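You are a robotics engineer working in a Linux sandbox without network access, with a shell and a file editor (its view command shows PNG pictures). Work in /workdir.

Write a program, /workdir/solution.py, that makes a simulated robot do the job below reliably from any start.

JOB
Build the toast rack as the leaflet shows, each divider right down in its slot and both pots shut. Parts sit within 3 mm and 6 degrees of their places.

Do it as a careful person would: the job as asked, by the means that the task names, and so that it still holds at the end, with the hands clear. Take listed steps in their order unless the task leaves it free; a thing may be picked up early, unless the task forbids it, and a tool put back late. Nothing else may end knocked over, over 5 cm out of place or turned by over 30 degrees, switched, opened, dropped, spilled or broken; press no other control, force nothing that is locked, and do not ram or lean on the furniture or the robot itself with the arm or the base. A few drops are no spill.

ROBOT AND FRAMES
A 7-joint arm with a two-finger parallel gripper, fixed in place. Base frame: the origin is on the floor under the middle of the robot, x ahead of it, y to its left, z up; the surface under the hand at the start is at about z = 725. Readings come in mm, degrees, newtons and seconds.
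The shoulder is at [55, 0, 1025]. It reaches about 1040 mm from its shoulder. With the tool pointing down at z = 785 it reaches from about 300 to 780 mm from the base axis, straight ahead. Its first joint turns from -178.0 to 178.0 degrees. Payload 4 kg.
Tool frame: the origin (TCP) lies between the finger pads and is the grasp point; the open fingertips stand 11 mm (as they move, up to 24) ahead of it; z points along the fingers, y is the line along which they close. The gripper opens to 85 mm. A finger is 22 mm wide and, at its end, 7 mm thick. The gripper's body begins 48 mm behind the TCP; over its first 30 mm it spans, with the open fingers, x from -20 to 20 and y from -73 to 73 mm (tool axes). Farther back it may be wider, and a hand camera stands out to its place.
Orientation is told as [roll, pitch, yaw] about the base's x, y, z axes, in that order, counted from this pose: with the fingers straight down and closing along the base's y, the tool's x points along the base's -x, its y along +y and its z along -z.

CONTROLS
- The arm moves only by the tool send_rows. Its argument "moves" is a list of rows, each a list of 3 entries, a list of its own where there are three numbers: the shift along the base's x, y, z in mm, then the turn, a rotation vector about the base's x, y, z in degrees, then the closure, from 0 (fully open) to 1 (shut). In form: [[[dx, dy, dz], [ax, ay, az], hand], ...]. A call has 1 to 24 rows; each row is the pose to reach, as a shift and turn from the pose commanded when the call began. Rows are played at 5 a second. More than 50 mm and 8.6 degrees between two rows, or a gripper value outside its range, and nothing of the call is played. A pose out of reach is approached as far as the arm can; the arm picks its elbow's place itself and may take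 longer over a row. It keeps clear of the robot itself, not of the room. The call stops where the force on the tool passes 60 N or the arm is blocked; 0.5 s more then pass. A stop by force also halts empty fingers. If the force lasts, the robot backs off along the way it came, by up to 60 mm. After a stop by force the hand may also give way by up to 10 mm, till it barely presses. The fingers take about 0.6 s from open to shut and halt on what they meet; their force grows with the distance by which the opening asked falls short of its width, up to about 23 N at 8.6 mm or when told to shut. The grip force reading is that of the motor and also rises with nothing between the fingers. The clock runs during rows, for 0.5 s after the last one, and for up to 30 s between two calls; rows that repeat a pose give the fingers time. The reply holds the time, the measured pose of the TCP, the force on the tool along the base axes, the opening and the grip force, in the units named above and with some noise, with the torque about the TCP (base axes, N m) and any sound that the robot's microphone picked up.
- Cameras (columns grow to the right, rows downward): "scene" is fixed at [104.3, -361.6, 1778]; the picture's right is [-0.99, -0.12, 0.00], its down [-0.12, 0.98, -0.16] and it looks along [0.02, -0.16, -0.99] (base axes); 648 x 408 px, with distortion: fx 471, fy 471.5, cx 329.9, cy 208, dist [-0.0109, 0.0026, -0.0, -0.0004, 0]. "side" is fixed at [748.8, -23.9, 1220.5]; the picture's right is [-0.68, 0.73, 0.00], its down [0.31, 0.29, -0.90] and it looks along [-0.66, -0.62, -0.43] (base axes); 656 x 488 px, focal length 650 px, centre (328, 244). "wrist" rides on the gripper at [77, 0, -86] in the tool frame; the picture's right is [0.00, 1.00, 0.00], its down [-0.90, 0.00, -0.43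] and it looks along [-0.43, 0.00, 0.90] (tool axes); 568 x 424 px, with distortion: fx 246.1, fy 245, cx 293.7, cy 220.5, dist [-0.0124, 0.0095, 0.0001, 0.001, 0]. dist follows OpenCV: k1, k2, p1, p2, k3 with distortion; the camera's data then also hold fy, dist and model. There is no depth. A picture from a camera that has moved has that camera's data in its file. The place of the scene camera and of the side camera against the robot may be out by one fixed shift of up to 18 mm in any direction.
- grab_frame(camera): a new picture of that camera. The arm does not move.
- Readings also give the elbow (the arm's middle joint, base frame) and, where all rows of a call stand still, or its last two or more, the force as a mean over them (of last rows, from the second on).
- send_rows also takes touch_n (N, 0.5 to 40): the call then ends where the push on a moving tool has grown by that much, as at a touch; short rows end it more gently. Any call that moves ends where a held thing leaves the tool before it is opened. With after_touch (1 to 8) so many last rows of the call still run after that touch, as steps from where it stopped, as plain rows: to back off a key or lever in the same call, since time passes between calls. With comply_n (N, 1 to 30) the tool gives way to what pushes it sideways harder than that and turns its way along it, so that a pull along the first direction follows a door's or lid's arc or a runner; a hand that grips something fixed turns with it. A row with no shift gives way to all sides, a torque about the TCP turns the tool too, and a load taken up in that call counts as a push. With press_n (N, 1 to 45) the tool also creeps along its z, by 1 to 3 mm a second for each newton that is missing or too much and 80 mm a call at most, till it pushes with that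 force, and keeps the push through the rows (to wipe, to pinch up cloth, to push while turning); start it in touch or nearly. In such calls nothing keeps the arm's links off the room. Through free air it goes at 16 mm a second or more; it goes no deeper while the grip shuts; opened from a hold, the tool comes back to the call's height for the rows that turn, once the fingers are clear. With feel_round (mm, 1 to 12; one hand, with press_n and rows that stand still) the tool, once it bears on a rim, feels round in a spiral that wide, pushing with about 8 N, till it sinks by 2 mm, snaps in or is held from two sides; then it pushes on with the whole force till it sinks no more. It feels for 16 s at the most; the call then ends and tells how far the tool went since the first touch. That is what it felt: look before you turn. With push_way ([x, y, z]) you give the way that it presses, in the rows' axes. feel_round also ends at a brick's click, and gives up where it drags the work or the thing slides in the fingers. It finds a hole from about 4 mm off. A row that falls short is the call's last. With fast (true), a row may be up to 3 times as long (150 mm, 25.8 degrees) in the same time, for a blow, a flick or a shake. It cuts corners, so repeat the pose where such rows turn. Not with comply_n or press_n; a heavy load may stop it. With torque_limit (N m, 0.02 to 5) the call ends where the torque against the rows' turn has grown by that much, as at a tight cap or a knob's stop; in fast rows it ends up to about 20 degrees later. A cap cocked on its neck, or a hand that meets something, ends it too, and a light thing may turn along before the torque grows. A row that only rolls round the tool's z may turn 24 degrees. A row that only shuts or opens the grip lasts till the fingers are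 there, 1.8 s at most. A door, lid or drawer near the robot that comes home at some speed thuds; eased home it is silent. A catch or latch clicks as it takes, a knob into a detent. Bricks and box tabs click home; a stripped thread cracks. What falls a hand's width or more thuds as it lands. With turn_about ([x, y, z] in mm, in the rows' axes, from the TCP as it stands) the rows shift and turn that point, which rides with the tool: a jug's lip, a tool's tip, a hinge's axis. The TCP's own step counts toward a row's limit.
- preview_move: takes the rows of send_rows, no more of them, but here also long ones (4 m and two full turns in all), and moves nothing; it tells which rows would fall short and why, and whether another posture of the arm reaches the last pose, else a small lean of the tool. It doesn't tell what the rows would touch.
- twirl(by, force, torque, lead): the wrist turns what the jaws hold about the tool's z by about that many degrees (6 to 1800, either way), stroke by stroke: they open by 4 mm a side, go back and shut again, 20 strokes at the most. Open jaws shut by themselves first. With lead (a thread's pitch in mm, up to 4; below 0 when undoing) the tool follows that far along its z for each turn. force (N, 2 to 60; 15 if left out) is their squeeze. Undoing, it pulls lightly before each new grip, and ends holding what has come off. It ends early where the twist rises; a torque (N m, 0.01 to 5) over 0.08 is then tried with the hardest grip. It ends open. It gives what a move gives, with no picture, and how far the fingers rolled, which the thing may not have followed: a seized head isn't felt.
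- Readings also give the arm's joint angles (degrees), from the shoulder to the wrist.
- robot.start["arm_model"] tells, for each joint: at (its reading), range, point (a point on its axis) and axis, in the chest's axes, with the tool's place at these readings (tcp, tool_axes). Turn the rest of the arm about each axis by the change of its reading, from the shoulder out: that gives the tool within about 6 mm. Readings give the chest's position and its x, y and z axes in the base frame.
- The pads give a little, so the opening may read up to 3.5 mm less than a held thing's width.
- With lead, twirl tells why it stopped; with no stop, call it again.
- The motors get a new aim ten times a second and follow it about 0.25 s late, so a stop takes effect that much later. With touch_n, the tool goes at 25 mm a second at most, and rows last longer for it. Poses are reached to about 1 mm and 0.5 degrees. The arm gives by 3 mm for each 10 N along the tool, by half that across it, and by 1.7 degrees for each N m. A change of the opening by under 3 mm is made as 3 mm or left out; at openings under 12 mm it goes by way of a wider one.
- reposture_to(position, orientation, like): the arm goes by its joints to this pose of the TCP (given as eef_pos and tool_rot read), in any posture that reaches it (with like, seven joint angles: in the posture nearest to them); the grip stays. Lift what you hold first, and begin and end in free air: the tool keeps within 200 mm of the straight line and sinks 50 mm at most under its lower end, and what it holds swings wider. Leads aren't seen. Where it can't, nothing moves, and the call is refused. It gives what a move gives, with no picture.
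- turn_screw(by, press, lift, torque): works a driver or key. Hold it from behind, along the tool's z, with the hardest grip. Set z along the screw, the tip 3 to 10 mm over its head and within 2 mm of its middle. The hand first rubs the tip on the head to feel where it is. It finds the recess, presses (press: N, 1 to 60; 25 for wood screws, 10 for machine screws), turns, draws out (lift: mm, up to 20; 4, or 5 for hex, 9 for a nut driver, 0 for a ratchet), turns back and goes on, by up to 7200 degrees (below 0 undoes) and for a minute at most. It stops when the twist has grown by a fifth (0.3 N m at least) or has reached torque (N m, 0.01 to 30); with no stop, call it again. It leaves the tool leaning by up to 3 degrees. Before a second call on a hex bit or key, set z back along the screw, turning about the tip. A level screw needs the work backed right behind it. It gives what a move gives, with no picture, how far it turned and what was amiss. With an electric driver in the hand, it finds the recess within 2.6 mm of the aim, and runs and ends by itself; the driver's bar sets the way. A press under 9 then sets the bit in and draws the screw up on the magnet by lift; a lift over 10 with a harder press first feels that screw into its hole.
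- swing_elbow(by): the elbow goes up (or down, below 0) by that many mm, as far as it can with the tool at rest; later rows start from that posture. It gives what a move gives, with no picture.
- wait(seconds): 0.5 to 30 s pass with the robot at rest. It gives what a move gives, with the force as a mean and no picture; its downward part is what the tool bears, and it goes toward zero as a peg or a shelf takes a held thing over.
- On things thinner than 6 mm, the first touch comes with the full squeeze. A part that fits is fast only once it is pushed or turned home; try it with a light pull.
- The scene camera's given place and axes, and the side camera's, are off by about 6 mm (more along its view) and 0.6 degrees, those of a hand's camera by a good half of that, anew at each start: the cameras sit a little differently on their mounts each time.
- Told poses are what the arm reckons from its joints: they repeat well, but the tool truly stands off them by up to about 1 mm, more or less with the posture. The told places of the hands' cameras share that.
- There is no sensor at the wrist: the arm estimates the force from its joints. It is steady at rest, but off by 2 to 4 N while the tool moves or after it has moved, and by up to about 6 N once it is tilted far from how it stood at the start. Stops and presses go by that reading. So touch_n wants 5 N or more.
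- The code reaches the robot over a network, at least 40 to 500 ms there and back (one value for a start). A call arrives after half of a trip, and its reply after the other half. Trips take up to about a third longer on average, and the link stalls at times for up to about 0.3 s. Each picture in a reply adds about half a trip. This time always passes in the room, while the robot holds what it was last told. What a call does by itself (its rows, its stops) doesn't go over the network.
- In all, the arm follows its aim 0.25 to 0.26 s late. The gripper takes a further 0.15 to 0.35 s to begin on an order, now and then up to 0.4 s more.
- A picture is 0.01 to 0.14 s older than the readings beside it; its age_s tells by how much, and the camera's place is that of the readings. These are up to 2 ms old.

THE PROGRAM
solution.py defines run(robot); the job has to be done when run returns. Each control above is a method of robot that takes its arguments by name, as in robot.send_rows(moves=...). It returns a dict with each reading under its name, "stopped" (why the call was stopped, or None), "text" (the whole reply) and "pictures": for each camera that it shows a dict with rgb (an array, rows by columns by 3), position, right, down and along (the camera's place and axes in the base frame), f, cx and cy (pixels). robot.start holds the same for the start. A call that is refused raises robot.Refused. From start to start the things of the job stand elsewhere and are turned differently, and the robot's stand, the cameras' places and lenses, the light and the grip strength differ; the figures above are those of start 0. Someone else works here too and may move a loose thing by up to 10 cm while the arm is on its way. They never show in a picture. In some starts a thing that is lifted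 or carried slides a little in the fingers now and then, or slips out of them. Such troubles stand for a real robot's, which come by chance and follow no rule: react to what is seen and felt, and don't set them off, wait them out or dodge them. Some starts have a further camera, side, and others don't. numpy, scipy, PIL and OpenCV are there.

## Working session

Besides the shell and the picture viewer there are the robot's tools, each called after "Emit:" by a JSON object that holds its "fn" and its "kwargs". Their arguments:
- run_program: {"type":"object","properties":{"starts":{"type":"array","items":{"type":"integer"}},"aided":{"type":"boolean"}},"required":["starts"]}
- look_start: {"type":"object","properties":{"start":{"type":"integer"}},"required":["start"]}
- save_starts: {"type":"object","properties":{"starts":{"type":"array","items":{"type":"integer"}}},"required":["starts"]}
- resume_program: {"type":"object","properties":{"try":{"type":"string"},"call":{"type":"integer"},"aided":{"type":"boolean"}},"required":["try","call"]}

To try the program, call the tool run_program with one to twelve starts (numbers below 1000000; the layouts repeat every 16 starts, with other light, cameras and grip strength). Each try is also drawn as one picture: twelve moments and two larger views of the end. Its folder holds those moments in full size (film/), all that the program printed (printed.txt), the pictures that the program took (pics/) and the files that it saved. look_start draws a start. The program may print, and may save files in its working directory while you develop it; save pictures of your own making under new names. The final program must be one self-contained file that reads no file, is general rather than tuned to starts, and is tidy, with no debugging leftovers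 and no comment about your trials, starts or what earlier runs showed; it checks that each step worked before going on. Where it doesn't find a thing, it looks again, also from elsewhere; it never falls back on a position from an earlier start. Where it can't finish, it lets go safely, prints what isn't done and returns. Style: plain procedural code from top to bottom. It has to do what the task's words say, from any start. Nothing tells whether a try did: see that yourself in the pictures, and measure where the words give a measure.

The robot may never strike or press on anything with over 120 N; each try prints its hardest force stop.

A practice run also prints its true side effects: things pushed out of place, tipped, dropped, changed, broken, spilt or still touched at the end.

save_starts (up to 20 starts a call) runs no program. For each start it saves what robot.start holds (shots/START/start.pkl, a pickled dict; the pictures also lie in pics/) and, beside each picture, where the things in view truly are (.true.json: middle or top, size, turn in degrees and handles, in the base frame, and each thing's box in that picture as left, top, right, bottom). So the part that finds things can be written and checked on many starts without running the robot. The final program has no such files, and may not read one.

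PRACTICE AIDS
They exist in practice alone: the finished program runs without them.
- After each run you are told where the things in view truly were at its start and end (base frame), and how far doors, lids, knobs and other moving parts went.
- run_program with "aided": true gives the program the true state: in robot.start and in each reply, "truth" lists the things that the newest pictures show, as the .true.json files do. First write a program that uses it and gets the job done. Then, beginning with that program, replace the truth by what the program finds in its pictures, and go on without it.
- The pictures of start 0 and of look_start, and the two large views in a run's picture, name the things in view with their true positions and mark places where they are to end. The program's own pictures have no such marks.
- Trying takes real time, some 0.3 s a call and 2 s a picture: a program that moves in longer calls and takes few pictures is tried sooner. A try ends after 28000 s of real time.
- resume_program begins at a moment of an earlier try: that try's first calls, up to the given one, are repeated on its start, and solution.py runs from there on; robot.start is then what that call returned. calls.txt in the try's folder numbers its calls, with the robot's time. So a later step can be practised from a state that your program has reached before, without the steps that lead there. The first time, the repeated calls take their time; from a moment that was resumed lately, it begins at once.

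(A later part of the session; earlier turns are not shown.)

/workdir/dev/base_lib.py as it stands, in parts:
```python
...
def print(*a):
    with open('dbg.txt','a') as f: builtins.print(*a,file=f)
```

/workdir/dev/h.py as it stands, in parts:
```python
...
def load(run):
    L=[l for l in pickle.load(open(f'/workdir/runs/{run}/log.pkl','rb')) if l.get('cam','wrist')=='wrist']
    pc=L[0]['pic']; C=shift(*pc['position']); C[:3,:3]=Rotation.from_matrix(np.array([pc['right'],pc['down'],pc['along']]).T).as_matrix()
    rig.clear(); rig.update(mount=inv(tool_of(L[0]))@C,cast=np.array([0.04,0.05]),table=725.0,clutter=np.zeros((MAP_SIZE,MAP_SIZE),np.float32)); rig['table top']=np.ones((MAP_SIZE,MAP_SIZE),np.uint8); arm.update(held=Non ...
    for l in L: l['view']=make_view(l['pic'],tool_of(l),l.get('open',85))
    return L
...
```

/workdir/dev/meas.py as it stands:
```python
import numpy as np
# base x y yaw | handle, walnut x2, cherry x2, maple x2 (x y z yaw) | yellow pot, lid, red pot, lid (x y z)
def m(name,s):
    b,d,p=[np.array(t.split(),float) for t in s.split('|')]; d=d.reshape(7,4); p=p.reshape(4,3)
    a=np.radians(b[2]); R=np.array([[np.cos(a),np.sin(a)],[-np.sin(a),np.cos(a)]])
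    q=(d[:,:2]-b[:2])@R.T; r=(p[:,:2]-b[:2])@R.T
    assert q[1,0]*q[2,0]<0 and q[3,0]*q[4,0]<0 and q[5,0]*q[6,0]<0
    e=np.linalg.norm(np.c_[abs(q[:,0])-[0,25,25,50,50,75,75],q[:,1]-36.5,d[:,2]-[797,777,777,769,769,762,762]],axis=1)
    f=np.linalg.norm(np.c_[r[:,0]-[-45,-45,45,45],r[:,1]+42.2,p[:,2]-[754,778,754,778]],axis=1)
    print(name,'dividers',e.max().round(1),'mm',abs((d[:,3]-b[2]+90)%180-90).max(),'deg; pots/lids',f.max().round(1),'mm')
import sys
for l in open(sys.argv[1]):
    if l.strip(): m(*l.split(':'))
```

Emit:
{"fn": "run_program", "kwargs": {"starts": [30012,41005,52014,63007,74012,85005,96014,107007,118002,129000,140006,151001]}}

```text
start 30012: the program ran to its end; ended at 778 s after 376 calls; force stops 0; side effects: none; picture: runs/028_start30012/film.png
truly, at the start (base frame, mm): toast rack base middle [35.0, -628.0, 735.0], turned -15.0 degrees; brass ring handle middle [-219.0, -600.0, 800.0], turned -176.0 degrees; tall walnut divider middle [356.0, -568.0, 780.0], turned 176.0 degrees; tall walnut divider middle [260.0, -560.0, 780.0], turned 176.0 degrees; medium cherry divider middle [404.0, -571.0, 772.0], turned 176.0 degrees; medium cherry divider middle [-267.0, -603.0, 772.0], turned -176.0 degrees; low maple divider middle [308.0, -564.0, 765.0], turned 176.0 degrees; low maple divider middle [-171.0, -596.0, 765.0], turned -176.0 degrees; yellow butter pot middle [-149.0, -499.0, 751.0], turned -103.0 degrees; yellow pot lid middle [363.0, -662.0, 742.0], turned -136.0 degrees; red jam pot middle [288.0, -367.0, 751.0], turned -104.0 degrees; red pot lid middle [-229.0, -434.0, 745.0], turned -87.0 degrees; pink prep board middle [337.0, -496.0, 736.0], turned 176.0 degrees
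truly, at the end (base frame, mm): toast rack base middle [35.0, -628.0, 735.0], turned -15.0 degrees; brass ring handle middle [45.0, -593.0, 797.0], turned -15.0 degrees; tall walnut divider middle [69.0, -600.0, 777.0], turned 165.0 degrees; tall walnut divider middle [21.0, -586.0, 777.0], turned -15.0 degrees; medium cherry divider middle [93.0, -607.0, 769.0], turned 164.0 degrees; medium cherry divider middle [-3.0, -580.0, 769.0], turned 164.0 degrees; low maple divider middle [117.0, -613.0, 762.0], turned 164.0 degrees; low maple divider middle [-27.0, -573.0, 762.0], turned 164.0 degrees; yellow butter pot middle [-20.0, -658.0, 754.0], turned -87.0 degrees; yellow pot lid middle [-21.0, -658.0, 778.0], turned -130.0 degrees; red jam pot middle [67.0, -681.0, 754.0], turned -144.0 degrees; red pot lid middle [66.0, -681.0, 778.0], turned -47.0 degrees; pink prep board middle [337.0, -496.0, 736.0], turned 176.0 degrees; purple prep board middle [-224.0, -530.0, 736.0], turned -176.0 degrees
The toast rack is built.

start 41005: the program ran to its end; ended at 710 s after 374 calls; force stops 0; side effects: none; picture: runs/028_start41005/film.png
truly, at the start (base frame, mm): toast rack base middle [37.0, -608.0, 735.0], turned 91.0 degrees; brass ring handle middle [-220.0, -611.0, 800.0], turned -172.0 degrees; tall walnut divider middle [325.0, -593.0, 780.0], turned 174.0 degrees; tall walnut divider middle [230.0, -583.0, 780.0], turned 174.0 degrees; medium cherry divider middle [373.0, -598.0, 772.0], turned 174.0 degrees; medium cherry divider middle [-267.0, -617.0, 772.0], turned -172.0 degrees; low maple divider middle [278.0, -588.0, 765.0], turned 174.0 degrees; low maple divider middle [-172.0, -604.0, 765.0], turned -172.0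 degrees; yellow butter pot middle [-241.0, -475.0, 751.0], turned -61.0 degrees; yellow pot lid middle [353.0, -425.0, 745.0], turned 67.0 degrees; red jam pot middle [272.0, -413.0, 751.0], turned 150.0 degrees; red pot lid middle [-169.0, -369.0, 742.0], turned -148.0 degrees; pink prep board middle [309.0, -521.0, 736.0], turned 174.0 degrees
truly, at the end (base frame, mm): toast rack base middle [37.0, -608.0, 735.0], turned 91.0 degrees; brass ring handle middle [1.0, -609.0, 797.0], turned -89.0 degrees; tall walnut divider middle [1.0, -633.0, 777.0], turned 91.0 degrees; tall walnut divider middle [1.0, -583.0, 777.0], turned 91.0 degrees; medium cherry divider middle [0.0, -558.0, 769.0], turned 91.0 degrees; medium cherry divider middle [2.0, -658.0, 769.0], turned -89.0 degrees; low maple divider middle [0.0, -533.0, 762.0], turned 91.0 degrees; low maple divider middle [2.0, -683.0, 762.0], turned -89.0 degrees; yellow butter pot middle [80.0, -653.0, 754.0], turned 40.0 degrees; yellow pot lid middle [80.0, -652.0, 778.0], turned 30.0 degrees; red jam pot middle [80.0, -562.0, 754.0], turned -161.0 degrees; red pot lid middle [81.0, -561.0, 778.0], turned 154.0 degrees; pink prep board middle [309.0, -521.0, 736.0], turned 174.0 degrees; purple prep board middle [-229.0, -541.0, 736.0], turned -172.0 degrees; toast rack leaflet middle [-55.0, -827.0, 858.0], turned -180.0 degrees
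The toast rack is built.

start 52014: the program ran to its end; ended at 792 s after 432 calls; force stops 0; side effects: none; picture: runs/028_start52014/film.png
truly, at the start (base frame, mm): toast rack base middle [272.0, -308.0, 735.0], turned -68.0 degrees; brass ring handle middle [197.0, -599.0, 800.0], turned -122.0 degrees; tall walnut divider middle [596.0, -248.0, 780.0], turned -139.0 degrees; tall walnut divider middle [524.0, -311.0, 780.0], turned -139.0 degrees; medium cherry divider middle [632.0, -216.0, 772.0], turned -139.0 degrees; medium cherry divider middle [171.0, -640.0, 772.0], turned -122.0 degrees; low maple divider middle [560.0, -279.0, 765.0], turned -139.0 degrees; low maple divider middle [222.0, -558.0, 765.0], turned -122.0 degrees; yellow butter pot middle [136.0, -511.0, 751.0], turned -51.0 degrees; yellow pot lid middle [483.0, -41.0, 743.0], turned -12.0 degrees; red jam pot middle [434.0, -176.0, 751.0], turned 176.0 degrees; red pot lid middle [46.0, -432.0, 745.0], turned -25.0 degrees; purple prep board middle [137.0, -562.0, 736.0], turned -122.0 degrees; pink prep board middle [532.0, -211.0, 736.0], turned -139.0 degrees
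truly, at the end (base frame, mm): toast rack base middle [272.0, -308.0, 735.0], turned -68.0 degrees; brass ring handle middle [305.0, -295.0, 797.0], turned -68.0 degrees; tall walnut divider middle [296.0, -271.0, 777.0], turned 112.0 degrees; tall walnut divider middle [315.0, -318.0, 777.0], turned 112.0 degrees; medium cherry divider middle [286.0, -248.0, 769.0], turned 113.0 degrees; medium cherry divider middle [325.0, -341.0, 769.0], turned -68.0 degrees; low maple divider middle [277.0, -225.0, 762.0], turned 112.0 degrees; low maple divider middle [334.0, -364.0, 762.0], turned -67.0 degrees; yellow butter pot middle [216.0, -283.0, 754.0], turned -111.0 degrees; yellow pot lid middle [216.0, -283.0, 778.0], turned -77.0 degrees; red jam pot middle [250.0, -366.0, 754.0], turned -153.0 degrees; red pot lid middle [250.0, -366.0, 778.0], turned 6.0 degrees; purple prep board middle [137.0, -562.0, 736.0], turned -122.0 degrees; pink prep board middle [532.0, -211.0, 736.0], turned -139.0 degrees; toast rack leaflet middle [540.0, -687.0, 858.0], turned -133.0 degrees
The toast rack is built.

start 63007: the program ran to its end; ended at 727 s after 391 calls; force stops 0; side effects: none; picture: runs/028_start63007/film.png
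truly, at the start (base frame, mm): toast rack base middle [156.0, -546.0, 735.0], turned -166.0 degrees; brass ring handle middle [-134.0, -528.0, 800.0], turned -176.0 degrees; tall walnut divider middle [451.0, -559.0, 780.0], turned -172.0 degrees; tall walnut divider middle [356.0, -572.0, 780.0], turned -172.0 degrees; medium cherry divider middle [499.0, -552.0, 772.0], turned -172.0 degrees; medium cherry divider middle [-181.0, -532.0, 772.0], turned -176.0 degrees; low maple divider middle [404.0, -565.0, 765.0], turned -172.0 degrees; low maple divider middle [-86.0, -525.0, 765.0], turned -176.0 degrees; yellow butter pot middle [-21.0, -372.0, 748.0], turned 57.0 degrees; yellow pot lid middle [442.0, -328.0, 743.0], turned -42.0 degrees; red jam pot middle [331.0, -359.0, 751.0], turned 66.0 degrees; red pot lid middle [-150.0, -327.0, 745.0], turned 103.0 degrees; purple prep board middle [-139.0, -458.0, 736.0], turned -176.0 degrees
truly, at the end (base frame, mm): toast rack base middle [156.0, -546.0, 735.0], turned -166.0 degrees; brass ring handle middle [164.0, -581.0, 797.0], turned -166.0 degrees; tall walnut divider middle [189.0, -575.0, 777.0], turned 14.0 degrees; tall walnut divider middle [140.0, -587.0, 777.0], turned 14.0 degrees; medium cherry divider middle [213.0, -568.0, 769.0], turned 15.0 degrees; medium cherry divider middle [116.0, -594.0, 769.0], turned -166.0 degrees; low maple divider middle [237.0, -563.0, 762.0], turned -165.0 degrees; low maple divider middle [92.0, -599.0, 762.0], turned -166.0 degrees; yellow butter pot middle [188.0, -494.0, 754.0], turned -9.0 degrees; yellow pot lid middle [188.0, -494.0, 778.0], turned -8.0 degrees; red jam pot middle [101.0, -516.0, 754.0], turned 23.0 degrees; red pot lid middle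 [101.0, -516.0, 778.0], turned 126.0 degrees; purple prep board middle [-139.0, -458.0, 736.0], turned -176.0 degrees; pink prep board middle [418.0, -493.0, 736.0], turned -172.0 degrees
The toast rack is built.

start 74012: the program ran to its end; ended at 732 s after 387 calls; force stops 0; side effects: none; picture: runs/028_start74012/film.png
truly, at the start (base frame, mm): toast rack base middle [35.0, -628.0, 735.0], turned -15.0 degrees; brass ring handle middle [-219.0, -600.0, 800.0], turned -176.0 degrees; tall walnut divider middle [356.0, -568.0, 780.0], turned 176.0 degrees; tall walnut divider middle [260.0, -560.0, 780.0], turned 176.0 degrees; medium cherry divider middle [404.0, -571.0, 772.0], turned 176.0 degrees; medium cherry divider middle [-267.0, -603.0, 772.0], turned -176.0 degrees; low maple divider middle [308.0, -564.0, 765.0], turned 176.0 degrees; low maple divider middle [-171.0, -596.0, 765.0], turned -176.0 degrees; yellow butter pot middle [-149.0, -499.0, 751.0], turned -103.0 degrees; yellow pot lid middle [363.0, -662.0, 742.0], turned -136.0 degrees; red jam pot middle [288.0, -367.0, 751.0], turned -104.0 degrees; red pot lid middle [-229.0, -434.0, 745.0], turned -87.0 degrees; purple prep board middle [-224.0, -530.0, 736.0], turned -176.0 degrees
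truly, at the end (base frame, mm): toast rack base middle [35.0, -628.0, 735.0], turned -16.0 degrees; brass ring handle middle [45.0, -593.0, 797.0], turned -16.0 degrees; tall walnut divider middle [69.0, -599.0, 777.0], turned 164.0 degrees; tall walnut divider middle [21.0, -586.0, 777.0], turned -16.0 degrees; medium cherry divider middle [93.0, -606.0, 769.0], turned 164.0 degrees; medium cherry divider middle [-3.0, -579.0, 769.0], turned 164.0 degrees; low maple divider middle [117.0, -613.0, 762.0], turned 164.0 degrees; low maple divider middle [-27.0, -572.0, 762.0], turned 164.0 degrees; yellow butter pot middle [-20.0, -656.0, 754.0], turned -79.0 degrees; yellow pot lid middle [-21.0, -656.0, 778.0], turned -85.0 degrees; red jam pot middle [67.0, -681.0, 754.0], turned -134.0 degrees; red pot lid middle [66.0, -682.0, 778.0], turned -55.0 degrees; pink prep board middle [337.0, -496.0, 736.0], turned 176.0 degrees; purple prep board middle [-224.0, -530.0, 736.0], turned -176.0 degrees
The toast rack is built.

start 85005: the program ran to its end; ended at 786 s after 373 calls; force stops 0; side effects: none; picture: runs/028_start85005/film.png
truly, at the start (base frame, mm): toast rack base middle [37.0, -608.0, 735.0], turned 91.0 degrees; brass ring handle middle [-220.0, -611.0, 800.0], turned -172.0 degrees; tall walnut divider middle [325.0, -593.0, 780.0], turned 174.0 degrees; tall walnut divider middle [230.0, -583.0, 780.0], turned 174.0 degrees; medium cherry divider middle [373.0, -598.0, 772.0], turned 174.0 degrees; medium cherry divider middle [-267.0, -617.0, 772.0], turned -172.0 degrees; low maple divider middle [278.0, -588.0, 765.0], turned 174.0 degrees; low maple divider middle [-172.0, -604.0, 765.0], turned -172.0 degrees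; yellow butter pot middle [-241.0, -475.0, 751.0], turned -61.0 degrees; yellow pot lid middle [353.0, -425.0, 745.0], turned 67.0 degrees; red jam pot middle [272.0, -413.0, 751.0], turned 150.0 degrees; red pot lid middle [-169.0, -369.0, 742.0], turned -148.0 degrees; purple prep board middle [-229.0, -541.0, 736.0], turned -172.0 degrees; toast rack leaflet middle [-55.0, -827.0, 858.0], turned -180.0 degrees; pink prep board middle [309.0, -521.0, 736.0], turned 174.0 degrees
truly, at the end (base frame, mm): toast rack base middle [37.0, -608.0, 735.0], turned 91.0 degrees; brass ring handle middle [1.0, -608.0, 797.0], turned -89.0 degrees; tall walnut divider middle [1.0, -633.0, 777.0], turned 91.0 degrees; tall walnut divider middle [0.0, -583.0, 777.0], turned 91.0 degrees; medium cherry divider middle [0.0, -558.0, 769.0], turned 91.0 degrees; medium cherry divider middle [2.0, -658.0, 769.0], turned -89.0 degrees; low maple divider middle [0.0, -533.0, 762.0], turned 91.0 degrees; low maple divider middle [2.0, -683.0, 762.0], turned 91.0 degrees; yellow butter pot middle [80.0, -652.0, 754.0], turned 52.0 degrees; yellow pot lid middle [80.0, -652.0, 778.0], turned 36.0 degrees; red jam pot middle [79.0, -563.0, 754.0], turned -162.0 degrees; red pot lid middle [78.0, -563.0, 778.0], turned -108.0 degrees; pink prep board middle [309.0, -521.0, 736.0], turned 174.0 degrees; purple prep board middle [-229.0, -541.0, 736.0], turned -172.0 degrees; toast rack leaflet middle [-55.0, -827.0, 858.0], turned -180.0 degrees
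The toast rack is built.

start 96014: the program ran to its end; ended at 1070 s after 564 calls; force stops 0; side effects: none; picture: runs/028_start96014/film.png
truly, at the start (base frame, mm): toast rack base middle [272.0, -308.0, 735.0], turned -68.0 degrees; brass ring handle middle [197.0, -599.0, 800.0], turned -122.0 degrees; tall walnut divider middle [596.0, -248.0, 780.0], turned -139.0 degrees; tall walnut divider middle [524.0, -311.0, 780.0], turned -139.0 degrees; medium cherry divider middle [632.0, -216.0, 772.0], turned -139.0 degrees; medium cherry divider middle [171.0, -640.0, 772.0], turned -122.0 degrees; low maple divider middle [560.0, -279.0, 765.0], turned -139.0 degrees; low maple divider middle [222.0, -558.0, 765.0], turned -122.0 degrees; yellow butter pot middle [136.0, -511.0, 751.0], turned -51.0 degrees; yellow pot lid middle [483.0, -41.0, 743.0], turned -12.0 degrees; red jam pot middle [434.0, -176.0, 751.0], turned 176.0 degrees; red pot lid middle [46.0, -432.0, 745.0], turned -25.0 degrees; pink prep board middle [532.0, -211.0, 736.0], turned -139.0 degrees
truly, at the end (base frame, mm): toast rack base middle [272.0, -308.0, 735.0], turned -68.0 degrees; brass ring handle middle [305.0, -295.0, 797.0], turned -67.0 degrees; tall walnut divider middle [296.0, -271.0, 777.0], turned 113.0 degrees; tall walnut divider middle [315.0, -318.0, 777.0], turned 112.0 degrees; medium cherry divider middle [287.0, -248.0, 769.0], turned 112.0 degrees; medium cherry divider middle [324.0, -341.0, 769.0], turned -68.0 degrees; low maple divider middle [277.0, -225.0, 762.0], turned 112.0 degrees; low maple divider middle [334.0, -364.0, 762.0], turned -68.0 degrees; yellow butter pot middle [215.0, -283.0, 754.0], turned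 -115.0 degrees; yellow pot lid middle [214.0, -282.0, 778.0], turned -58.0 degrees; red jam pot middle [250.0, -366.0, 754.0], turned -142.0 degrees; red pot lid middle [251.0, -366.0, 778.0], turned 25.0 degrees; purple prep board middle [137.0, -562.0, 736.0], turned -122.0 degrees; pink prep board middle [532.0, -211.0, 736.0], turned -139.0 degrees; toast rack leaflet middle [540.0, -687.0, 858.0], turned -133.0 degrees
The toast rack is built.

start 107007: the program ran to its end; ended at 1075 s after 503 calls; force stops 0; side effects: none; picture: runs/028_start107007/film.png
truly, at the start (base frame, mm): toast rack base middle [156.0, -546.0, 735.0], turned -166.0 degrees; brass ring handle middle [-134.0, -528.0, 800.0], turned -176.0 degrees; tall walnut divider middle [451.0, -559.0, 780.0], turned -172.0 degrees; tall walnut divider middle [356.0, -572.0, 780.0], turned -172.0 degrees; medium cherry divider middle [499.0, -552.0, 772.0], turned -172.0 degrees; medium cherry divider middle [-181.0, -532.0, 772.0], turned -176.0 degrees; low maple divider middle [404.0, -565.0, 765.0], turned -172.0 degrees; low maple divider middle [-86.0, -525.0, 765.0], turned -176.0 degrees; yellow butter pot middle [-21.0, -372.0, 748.0], turned 57.0 degrees; yellow pot lid middle [442.0, -328.0, 743.0], turned -42.0 degrees; red jam pot middle [331.0, -359.0, 751.0], turned 66.0 degrees; red pot lid middle [-150.0, -327.0, 745.0], turned 103.0 degrees; pink prep board middle [418.0, -493.0, 736.0], turned -172.0 degrees
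truly, at the end (base frame, mm): toast rack base middle [156.0, -546.0, 735.0], turned -166.0 degrees; brass ring handle middle [164.0, -581.0, 797.0], turned -166.0 degrees; tall walnut divider middle [189.0, -575.0, 777.0], turned 14.0 degrees; tall walnut divider middle [140.0, -587.0, 777.0], turned 14.0 degrees; medium cherry divider middle [213.0, -570.0, 769.0], turned 14.0 degrees; medium cherry divider middle [116.0, -594.0, 769.0], turned -165.0 degrees; low maple divider middle [237.0, -563.0, 762.0], turned -166.0 degrees; low maple divider middle [92.0, -600.0, 762.0], turned -165.0 degrees; yellow butter pot middle [188.0, -494.0, 754.0], turned -9.0 degrees; yellow pot lid middle [188.0, -494.0, 778.0], turned -162.0 degrees; red jam pot middle [102.0, -517.0, 754.0], turned 31.0 degrees; red pot lid middle [101.0, -517.0, 778.0], turned 136.0 degrees; purple prep board middle [-139.0, -458.0, 736.0], turned -176.0 degrees; pink prep board middle [418.0, -493.0, 736.0], turned -172.0 degrees
The toast rack is built.

start 118002: the program ran to its end; ended at 919 s after 470 calls; force stops 0; side effects: none; picture: runs/028_start118002/film.png
truly, at the start (base frame, mm): toast rack base middle [373.0, -417.0, 735.0], turned 146.0 degrees; brass ring handle middle [296.0, -667.0, 800.0], turned -133.0 degrees; tall walnut divider middle [683.0, -277.0, 780.0], turned -122.0 degrees; tall walnut divider middle [632.0, -358.0, 780.0], turned -122.0 degrees; medium cherry divider middle [709.0, -236.0, 772.0], turned -122.0 degrees; medium cherry divider middle [263.0, -703.0, 772.0], turned -133.0 degrees; low maple divider middle [658.0, -317.0, 765.0], turned -122.0 degrees; low maple divider middle [328.0, -632.0, 765.0], turned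 -133.0 degrees; yellow butter pot middle [224.0, -488.0, 751.0], turned -42.0 degrees; yellow pot lid middle [745.0, -347.0, 743.0], turned -58.0 degrees; red jam pot middle [484.0, -257.0, 751.0], turned 120.0 degrees; red pot lid middle [105.0, -629.0, 745.0], turned 48.0 degrees; pink prep board middle [611.0, -260.0, 736.0], turned -122.0 degrees
truly, at the end (base frame, mm): toast rack base middle [373.0, -417.0, 735.0], turned 146.0 degrees; brass ring handle middle [353.0, -447.0, 797.0], turned -34.0 degrees; tall walnut divider middle [331.0, -433.0, 777.0], turned -34.0 degrees; tall walnut divider middle [373.0, -461.0, 777.0], turned 146.0 degrees; medium cherry divider middle [394.0, -475.0, 769.0], turned -34.0 degrees; medium cherry divider middle [311.0, -419.0, 769.0], turned -34.0 degrees; low maple divider middle [415.0, -489.0, 762.0], turned 146.0 degrees; low maple divider middle [290.0, -405.0, 762.0], turned -34.0 degrees; yellow butter pot middle [433.0, -407.0, 754.0], turned -82.0 degrees; yellow pot lid middle [433.0, -407.0, 778.0], turned -87.0 degrees; red jam pot middle [359.0, -357.0, 754.0], turned 34.0 degrees; red pot lid middle [358.0, -357.0, 778.0], turned 82.0 degrees; pink prep board middle [611.0, -260.0, 736.0], turned -122.0 degrees; purple prep board middle [244.0, -620.0, 736.0], turned -133.0 degrees
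The toast rack is built.

start 129000: the program ran to its end; ended at 732 s after 366 calls; force stops 0; side effects: none; picture: runs/028_start129000/film.png
truly, at the start (base frame, mm): toast rack base middle [290.0, -361.0, 735.0], turned -117.0 degrees; brass ring handle middle [185.0, -638.0, 800.0], turned -130.0 degrees; tall walnut divider middle [596.0, -221.0, 780.0], turned -132.0 degrees; tall walnut divider middle [532.0, -293.0, 780.0], turned -132.0 degrees; medium cherry divider middle [628.0, -185.0, 772.0], turned -132.0 degrees; medium cherry divider middle [154.0, -675.0, 772.0], turned -130.0 degrees; low maple divider middle [564.0, -257.0, 765.0], turned -132.0 degrees; low maple divider middle [216.0, -602.0, 765.0], turned -130.0 degrees; yellow butter pot middle [133.0, -493.0, 751.0], turned -1.0 degrees; yellow pot lid middle [349.0, -152.0, 743.0], turned 103.0 degrees; red jam pot middle [441.0, -176.0, 751.0], turned -132.0 degrees; red pot lid middle [65.0, -423.0, 743.0], turned -42.0 degrees; pink prep board middle [527.0, -192.0, 736.0], turned -132.0 degrees
truly, at the end (base frame, mm): toast rack base middle [290.0, -361.0, 735.0], turned -117.0 degrees; brass ring handle middle [323.0, -378.0, 797.0], turned -117.0 degrees; tall walnut divider middle [334.0, -355.0, 777.0], turned -117.0 degrees; tall walnut divider middle [311.0, -400.0, 777.0], turned 63.0 degrees; medium cherry divider middle [345.0, -333.0, 769.0], turned -117.0 degrees; medium cherry divider middle [300.0, -422.0, 769.0], turned -117.0 degrees; low maple divider middle [357.0, -311.0, 762.0], turned -117.0 degrees; low maple divider middle [288.0, -444.0, 762.0], turned -117.0 degrees; yellow butter pot middle [273.0, -302.0, 754.0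], turned 55.0 degrees; yellow pot lid middle [273.0, -301.0, 778.0], turned 44.0 degrees; red jam pot middle [232.0, -381.0, 754.0], turned -154.0 degrees; red pot lid middle [233.0, -381.0, 778.0], turned -122.0 degrees; pink prep board middle [527.0, -192.0, 736.0], turned -132.0 degrees; purple prep board middle [131.0, -594.0, 736.0], turned -130.0 degrees
The toast rack is built.

start 140006: the program ran to its end; ended at 811 s after 412 calls; force stops 0; side effects: none; picture: runs/028_start140006/film.png
truly, at the start (base frame, mm): toast rack base middle [91.0, -476.0, 735.0], turned -13.0 degrees; brass ring handle middle [-188.0, -655.0, 800.0], turned -179.0 degrees; tall walnut divider middle [400.0, -615.0, 780.0], turned -171.0 degrees; tall walnut divider middle [305.0, -630.0, 780.0], turned -171.0 degrees; medium cherry divider middle [447.0, -607.0, 772.0], turned -171.0 degrees; medium cherry divider middle [-236.0, -655.0, 772.0], turned -179.0 degrees; low maple divider middle [352.0, -622.0, 765.0], turned -171.0 degrees; low maple divider middle [-140.0, -654.0, 765.0], turned -179.0 degrees; yellow butter pot middle [-122.0, -533.0, 751.0], turned 127.0 degrees; yellow pot lid middle [345.0, -394.0, 744.0], turned -77.0 degrees; red jam pot middle [314.0, -523.0, 751.0], turned 60.0 degrees; red pot lid middle [-106.0, -442.0, 745.0], turned -28.0 degrees; purple prep board middle [-188.0, -585.0, 736.0], turned -179.0 degrees; yellow beaker middle [-400.0, -635.0, 769.0], turned 180.0 degrees; green beaker middle [-355.0, -730.0, 769.0], turned -180.0 degrees
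truly, at the end (base frame, mm): toast rack base middle [91.0, -476.0, 735.0], turned -13.0 degrees; brass ring handle middle [99.0, -440.0, 797.0], turned -13.0 degrees; tall walnut divider middle [124.0, -446.0, 777.0], turned -13.0 degrees; tall walnut divider middle [75.0, -435.0, 777.0], turned -13.0 degrees; medium cherry divider middle [148.0, -452.0, 769.0], turned -13.0 degrees; medium cherry divider middle [50.0, -429.0, 769.0], turned -13.0 degrees; low maple divider middle [172.0, -457.0, 762.0], turned -14.0 degrees; low maple divider middle [27.0, -423.0, 762.0], turned 166.0 degrees; yellow butter pot middle [38.0, -507.0, 754.0], turned 152.0 degrees; yellow pot lid middle [38.0, -507.0, 778.0], turned -100.0 degrees; red jam pot middle [126.0, -528.0, 754.0], turned 32.0 degrees; red pot lid middle [125.0, -528.0, 778.0], turned -8.0 degrees; pink prep board middle [365.0, -549.0, 736.0], turned -171.0 degrees; purple prep board middle [-188.0, -585.0, 736.0], turned -179.0 degrees
The toast rack is built.

start 151001: the program ran to its end; ended at 728 s after 395 calls; force stops 0; side effects: none; picture: runs/028_start151001/film.png
truly, at the start (base frame, mm): toast rack base middle [13.0, -451.0, 735.0], turned 164.0 degrees; brass ring handle middle [-274.0, -552.0, 800.0], turned 171.0 degrees; tall walnut divider middle [302.0, -516.0, 780.0], turned -180.0 degrees; tall walnut divider middle [206.0, -516.0, 780.0], turned -180.0 degrees; medium cherry divider middle [350.0, -516.0, 772.0], turned -180.0 degrees; medium cherry divider middle [-322.0, -544.0, 772.0], turned 171.0 degrees; low maple divider middle [254.0, -516.0, 765.0], turned -180.0 degrees; low maple divider middle [-227.0, -559.0, 765.0], turned 171.0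 degrees; yellow butter pot middle [-247.0, -339.0, 751.0], turned -114.0 degrees; yellow pot lid middle [398.0, -593.0, 743.0], turned -102.0 degrees; red jam pot middle [232.0, -371.0, 751.0], turned -180.0 degrees; red pot lid middle [-375.0, -413.0, 742.0], turned 147.0 degrees; pink prep board middle [278.0, -446.0, 736.0], turned -180.0 degrees
truly, at the end (base frame, mm): toast rack base middle [13.0, -451.0, 735.0], turned 164.0 degrees; brass ring handle middle [3.0, -486.0, 797.0], turned -16.0 degrees; tall walnut divider middle [27.0, -493.0, 777.0], turned 163.0 degrees; tall walnut divider middle [-21.0, -479.0, 777.0], turned -16.0 degrees; medium cherry divider middle [51.0, -500.0, 769.0], turned 163.0 degrees; medium cherry divider middle [-45.0, -472.0, 769.0], turned 163.0 degrees; low maple divider middle [75.0, -507.0, 762.0], turned 164.0 degrees; low maple divider middle [-69.0, -465.0, 762.0], turned 164.0 degrees; yellow butter pot middle [68.0, -424.0, 754.0], turned -79.0 degrees; yellow pot lid middle [69.0, -424.0, 778.0], turned -178.0 degrees; red jam pot middle [-18.0, -398.0, 754.0], turned 159.0 degrees; red pot lid middle [-18.0, -399.0, 778.0], turned -158.0 degrees; pink prep board middle [278.0, -446.0, 736.0], turned -180.0 degrees; purple prep board middle [-263.0, -482.0, 736.0], turned 171.0 degrees; toast rack leaflet middle [-10.0, -840.0, 858.0], turned -178.0 degrees
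The toast rack is built.
```

```bash
cd /workdir/dev; cat > e28.txt <<'E'
30012:35 -628 -15|45 -593 797 -15 69 -600 777 165 21 -586 777 -15 93 -607 769 164 -3 -580 769 164 117 -613 762 164 -27 -573 762 164|-20 -658 754 -21 -658 778 67 -681 754 66 -681 778
41005:37 -608 91|1 -609 797 -89 1 -633 777 91 1 -583 777 91 0 -558 769 91 2 -658 769 -89 0 -533 762 91 2 -683 762 -89|80 -653 754 80 -652 778 80 -562 754 81 -561 778
52014:272 -308 -68|305 -295 797 -68 296 -271 777 112 315 -318 777 112 286 -248 769 113 325 -341 769 -68 277 -225 762 112 334 -364 762 -67|216 -283 754 216 -283 778 250 -366 754 250 -366 778
63007:156 -546 -166|164 -581 797 -166 189 -575 777 14 140 -587 777 14 213 -568 769 15 116 -594 769 -166 237 -563 762 -165 92 -599 762 -166|188 -494 754 188 -494 778 101 -516 754 101 -516 778
74012:35 -628 -16|45 -593 797 -16 69 -599 777 164 21 -586 777 -16 93 -606 769 164 -3 -579 769 164 117 -613 762 164 -27 -572 762 164|-20 -656 754 -21 -656 778 67 -681 754 66 -682 778
85005:37 -608 91|1 -608 797 -89 1 -633 777 91 0 -583 777 91 0 -558 769 91 2 -658 769 -89 0 -533 762 91 2 -683 762 91|80 -652 754 80 -652 778 79 -563 754 78 -563 778
96014:272 -308 -68|305 -295 797 -67 296 -271 777 113 315 -318 777 112 287 -248 769 112 324 -341 769 -68 277 -225 762 112 334 -364 762 -68|215 -283 754 214 -282 778 250 -366 754 251 -366 778
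107007:156 -546 -166|164 -581 797 -166 189 -575 777 14 140 -587 777 14 213 -570 769 14 116 -594 769 -165 237 -563 762 -166 92 -600 762 -165|188 -494 754 188 -494 778 102 -517 754 101 -517 778
118002:373 -417 146|353 -447 797 -34 331 -433 777 -34 373 -461 777 146 394 -475 769 -34 311 -419 769 -34 415 -489 762 146 290 -405 762 -34|433 -407 754 433 -407 778 359 -357 754 358 -357 778
129000:290 -361 -117|323 -378 797 -117 334 -355 777 -117 311 -400 777 63 345 -333 769 -117 300 -422 769 -117 357 -311 762 -117 288 -444 762 -117|273 -302 754 273 -301 778 232 -381 754 233 -381 778
140006:91 -476 -13|99 -440 797 -13 124 -446 777 -13 75 -435 777 -13 148 -452 769 -13 50 -429 769 -13 172 -457 762 -14 27 -423 762 166|38 -507 754 38 -507 778 126 -528 754 125 -528 778
151001:13 -451 164|3 -486 797 -16 27 -493 777 163 -21 -479 777 -16 51 -500 769 163 -45 -472 769 163 75 -507 762 164 -69 -465 762 164|68 -424 754 69 -424 778 -18 -398 754 -18 -399 778
E
python meas.py e28.txt; python - <<'E'
import glob,json,re
for d in sorted(glob.glob('/workdir/runs/02[78]_*')):
    fs=sorted(glob.glob(d+'/pics/*_wrist.json'))[1:]
    z=[json.load(open(f))['position'][2] for f in fs]
    w=[k for k in range(9,len(z)) if z[k]>1100]
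    first=[k for k in w if k-1 not in w]
    print(d.split('/')[-1],len(fs),[(k,fs[k].split('/')[-1][:3],sum(1 for j in range(k,k+6) if j in w)) for k in first])
E
```

```text
30012 dividers 1.3 mm 1.0 deg; pots/lids 1.8 mm
41005 dividers 1.1 mm 0.0 deg; pots/lids 2.9 mm
52014 dividers 1.1 mm 1.0 deg; pots/lids 0.9 mm
63007 dividers 1.4 mm 1.0 deg; pots/lids 1.5 mm
74012 dividers 0.8 mm 0.0 deg; pots/lids 1.2 mm
85005 dividers 1.0 mm 0.0 deg; pots/lids 0.9 mm
96014 dividers 1.1 mm 1.0 deg; pots/lids 2.0 mm
107007 dividers 0.9 mm 1.0 deg; pots/lids 1.5 mm
118002 dividers 0.9 mm 0.0 deg; pots/lids 1.3 mm
129000 dividers 0.6 mm 0.0 deg; pots/lids 1.4 mm
140006 dividers 1.0 mm 1.0 deg; pots/lids 1.0 mm
151001 dividers 0.4 mm 1.0 deg; pots/lids 1.6 mm
027_start1600 90 [(74, '429', 6)]
027_start1713 89 [(11, '064', 6)]
027_start1826 74 []
027_start1939 83 [(66, '396', 6)]
027_start2052 74 []
027_start2165 73 []
027_start2278 79 []
027_start2391 75 []
027_start2504 75 []
027_start2617 71 []
027_start2730 75 []
027_start2843 79 []
028_start107007 103 [(60, '368', 6), (69, '401', 6)]
028_start118002 92 [(15, '094', 6)]
028_start129000 69 []
028_start140006 82 []
028_start151001 77 []
028_start30012 71 []
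028_start41005 73 []
028_start52014 86 [(47, '294', 6)]
028_start63007 77 []
028_start74012 74 []
028_start85005 72 []
028_start96014 117 [(37, '236', 6), (85, '480', 6)]
```

```bash
cd /workdir/dev; python - <<'E'
import glob,cv2,numpy as np
ev=[('028_start52014',47),('028_start96014',37),('028_start96014',85),('028_start107007',60),('028_start107007',69),('028_start118002',15)]
rows=[]
for d,k in ev:
    fs=sorted(glob.glob(f'/workdir/runs/{d}/pics/*_wrist.png'))[1:]
    ims=[]
    for j in (k-4,k-3,k-2,k-1,k+6):
        im=cv2.resize(cv2.imread(fs[j]),(340,254),interpolation=cv2.INTER_AREA); cv2.putText(im,f'{d[9:]} #{j}',(5,245),0,.55,(0,255,255),2); ims.append(im)
    rows.append(np.hstack(ims))
cv2.imwrite('/workdir/pics/a.png',np.vstack(rows))
E
```

```text
(no output)
```

View /workdir/pics/a.png

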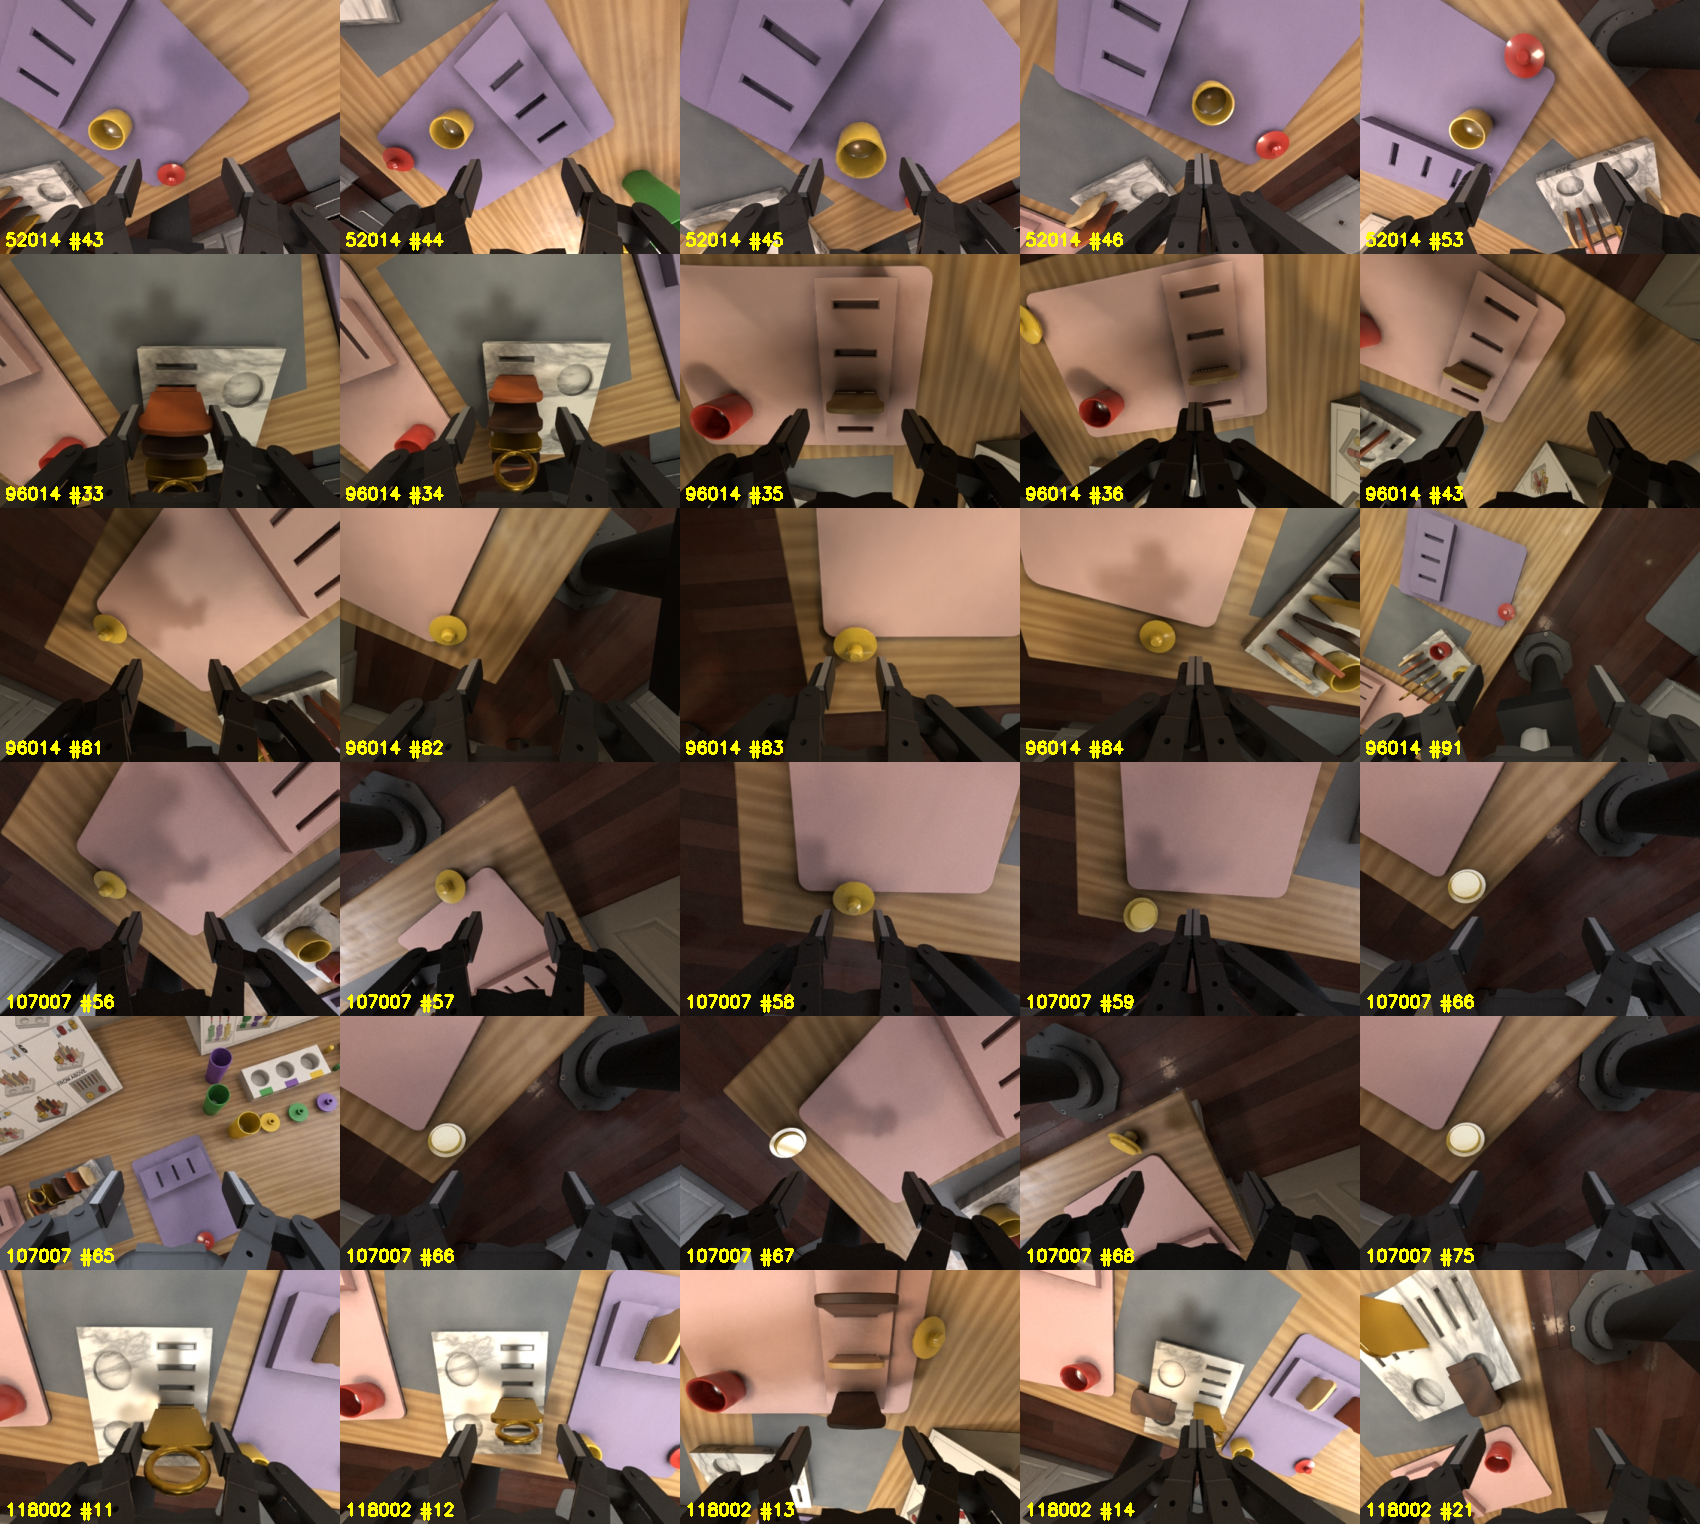

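```bash
cd /workdir/dev; python - <<'E'
import glob,cv2,numpy as np
ev=[('027_start1600',74),('027_start1713',11),('027_start1939',66)]
rows=[]
for d,k in ev:
    fs=sorted(glob.glob(f'/workdir/runs/{d}/pics/*_wrist.png'))[1:]
    ims=[]
    for j in (k-4,k-3,k-2,k-1,k+6):
        im=cv2.resize(cv2.imread(fs[j]),(340,254),interpolation=cv2.INTER_AREA); cv2.putText(im,f'{d[9:]} #{j}',(5,245),0,.55,(0,255,255),2); ims.append(im)
    rows.append(np.hstack(ims))
cv2.imwrite('/workdir/pics/a.png',np.vstack(rows))
fs=sorted(glob.glob('/workdir/runs/028_start140006/pics/*_wrist.png'))[1:]
ims=[]
for j in range(9,79):
    im=cv2.resize(cv2.imread(fs[j])[120:400,140:440],(170,158),interpolation=cv2.INTER_AREA); cv2.putText(im,f'{j}',(3,152),0,.5,(0,255,255),1); ims.append(im)
cv2.imwrite('/workdir/pics/b.png',np.vstack([np.hstack(ims[k:k+10]) for k in range(0,70,10)]))
E
```

```text
(no output)
```

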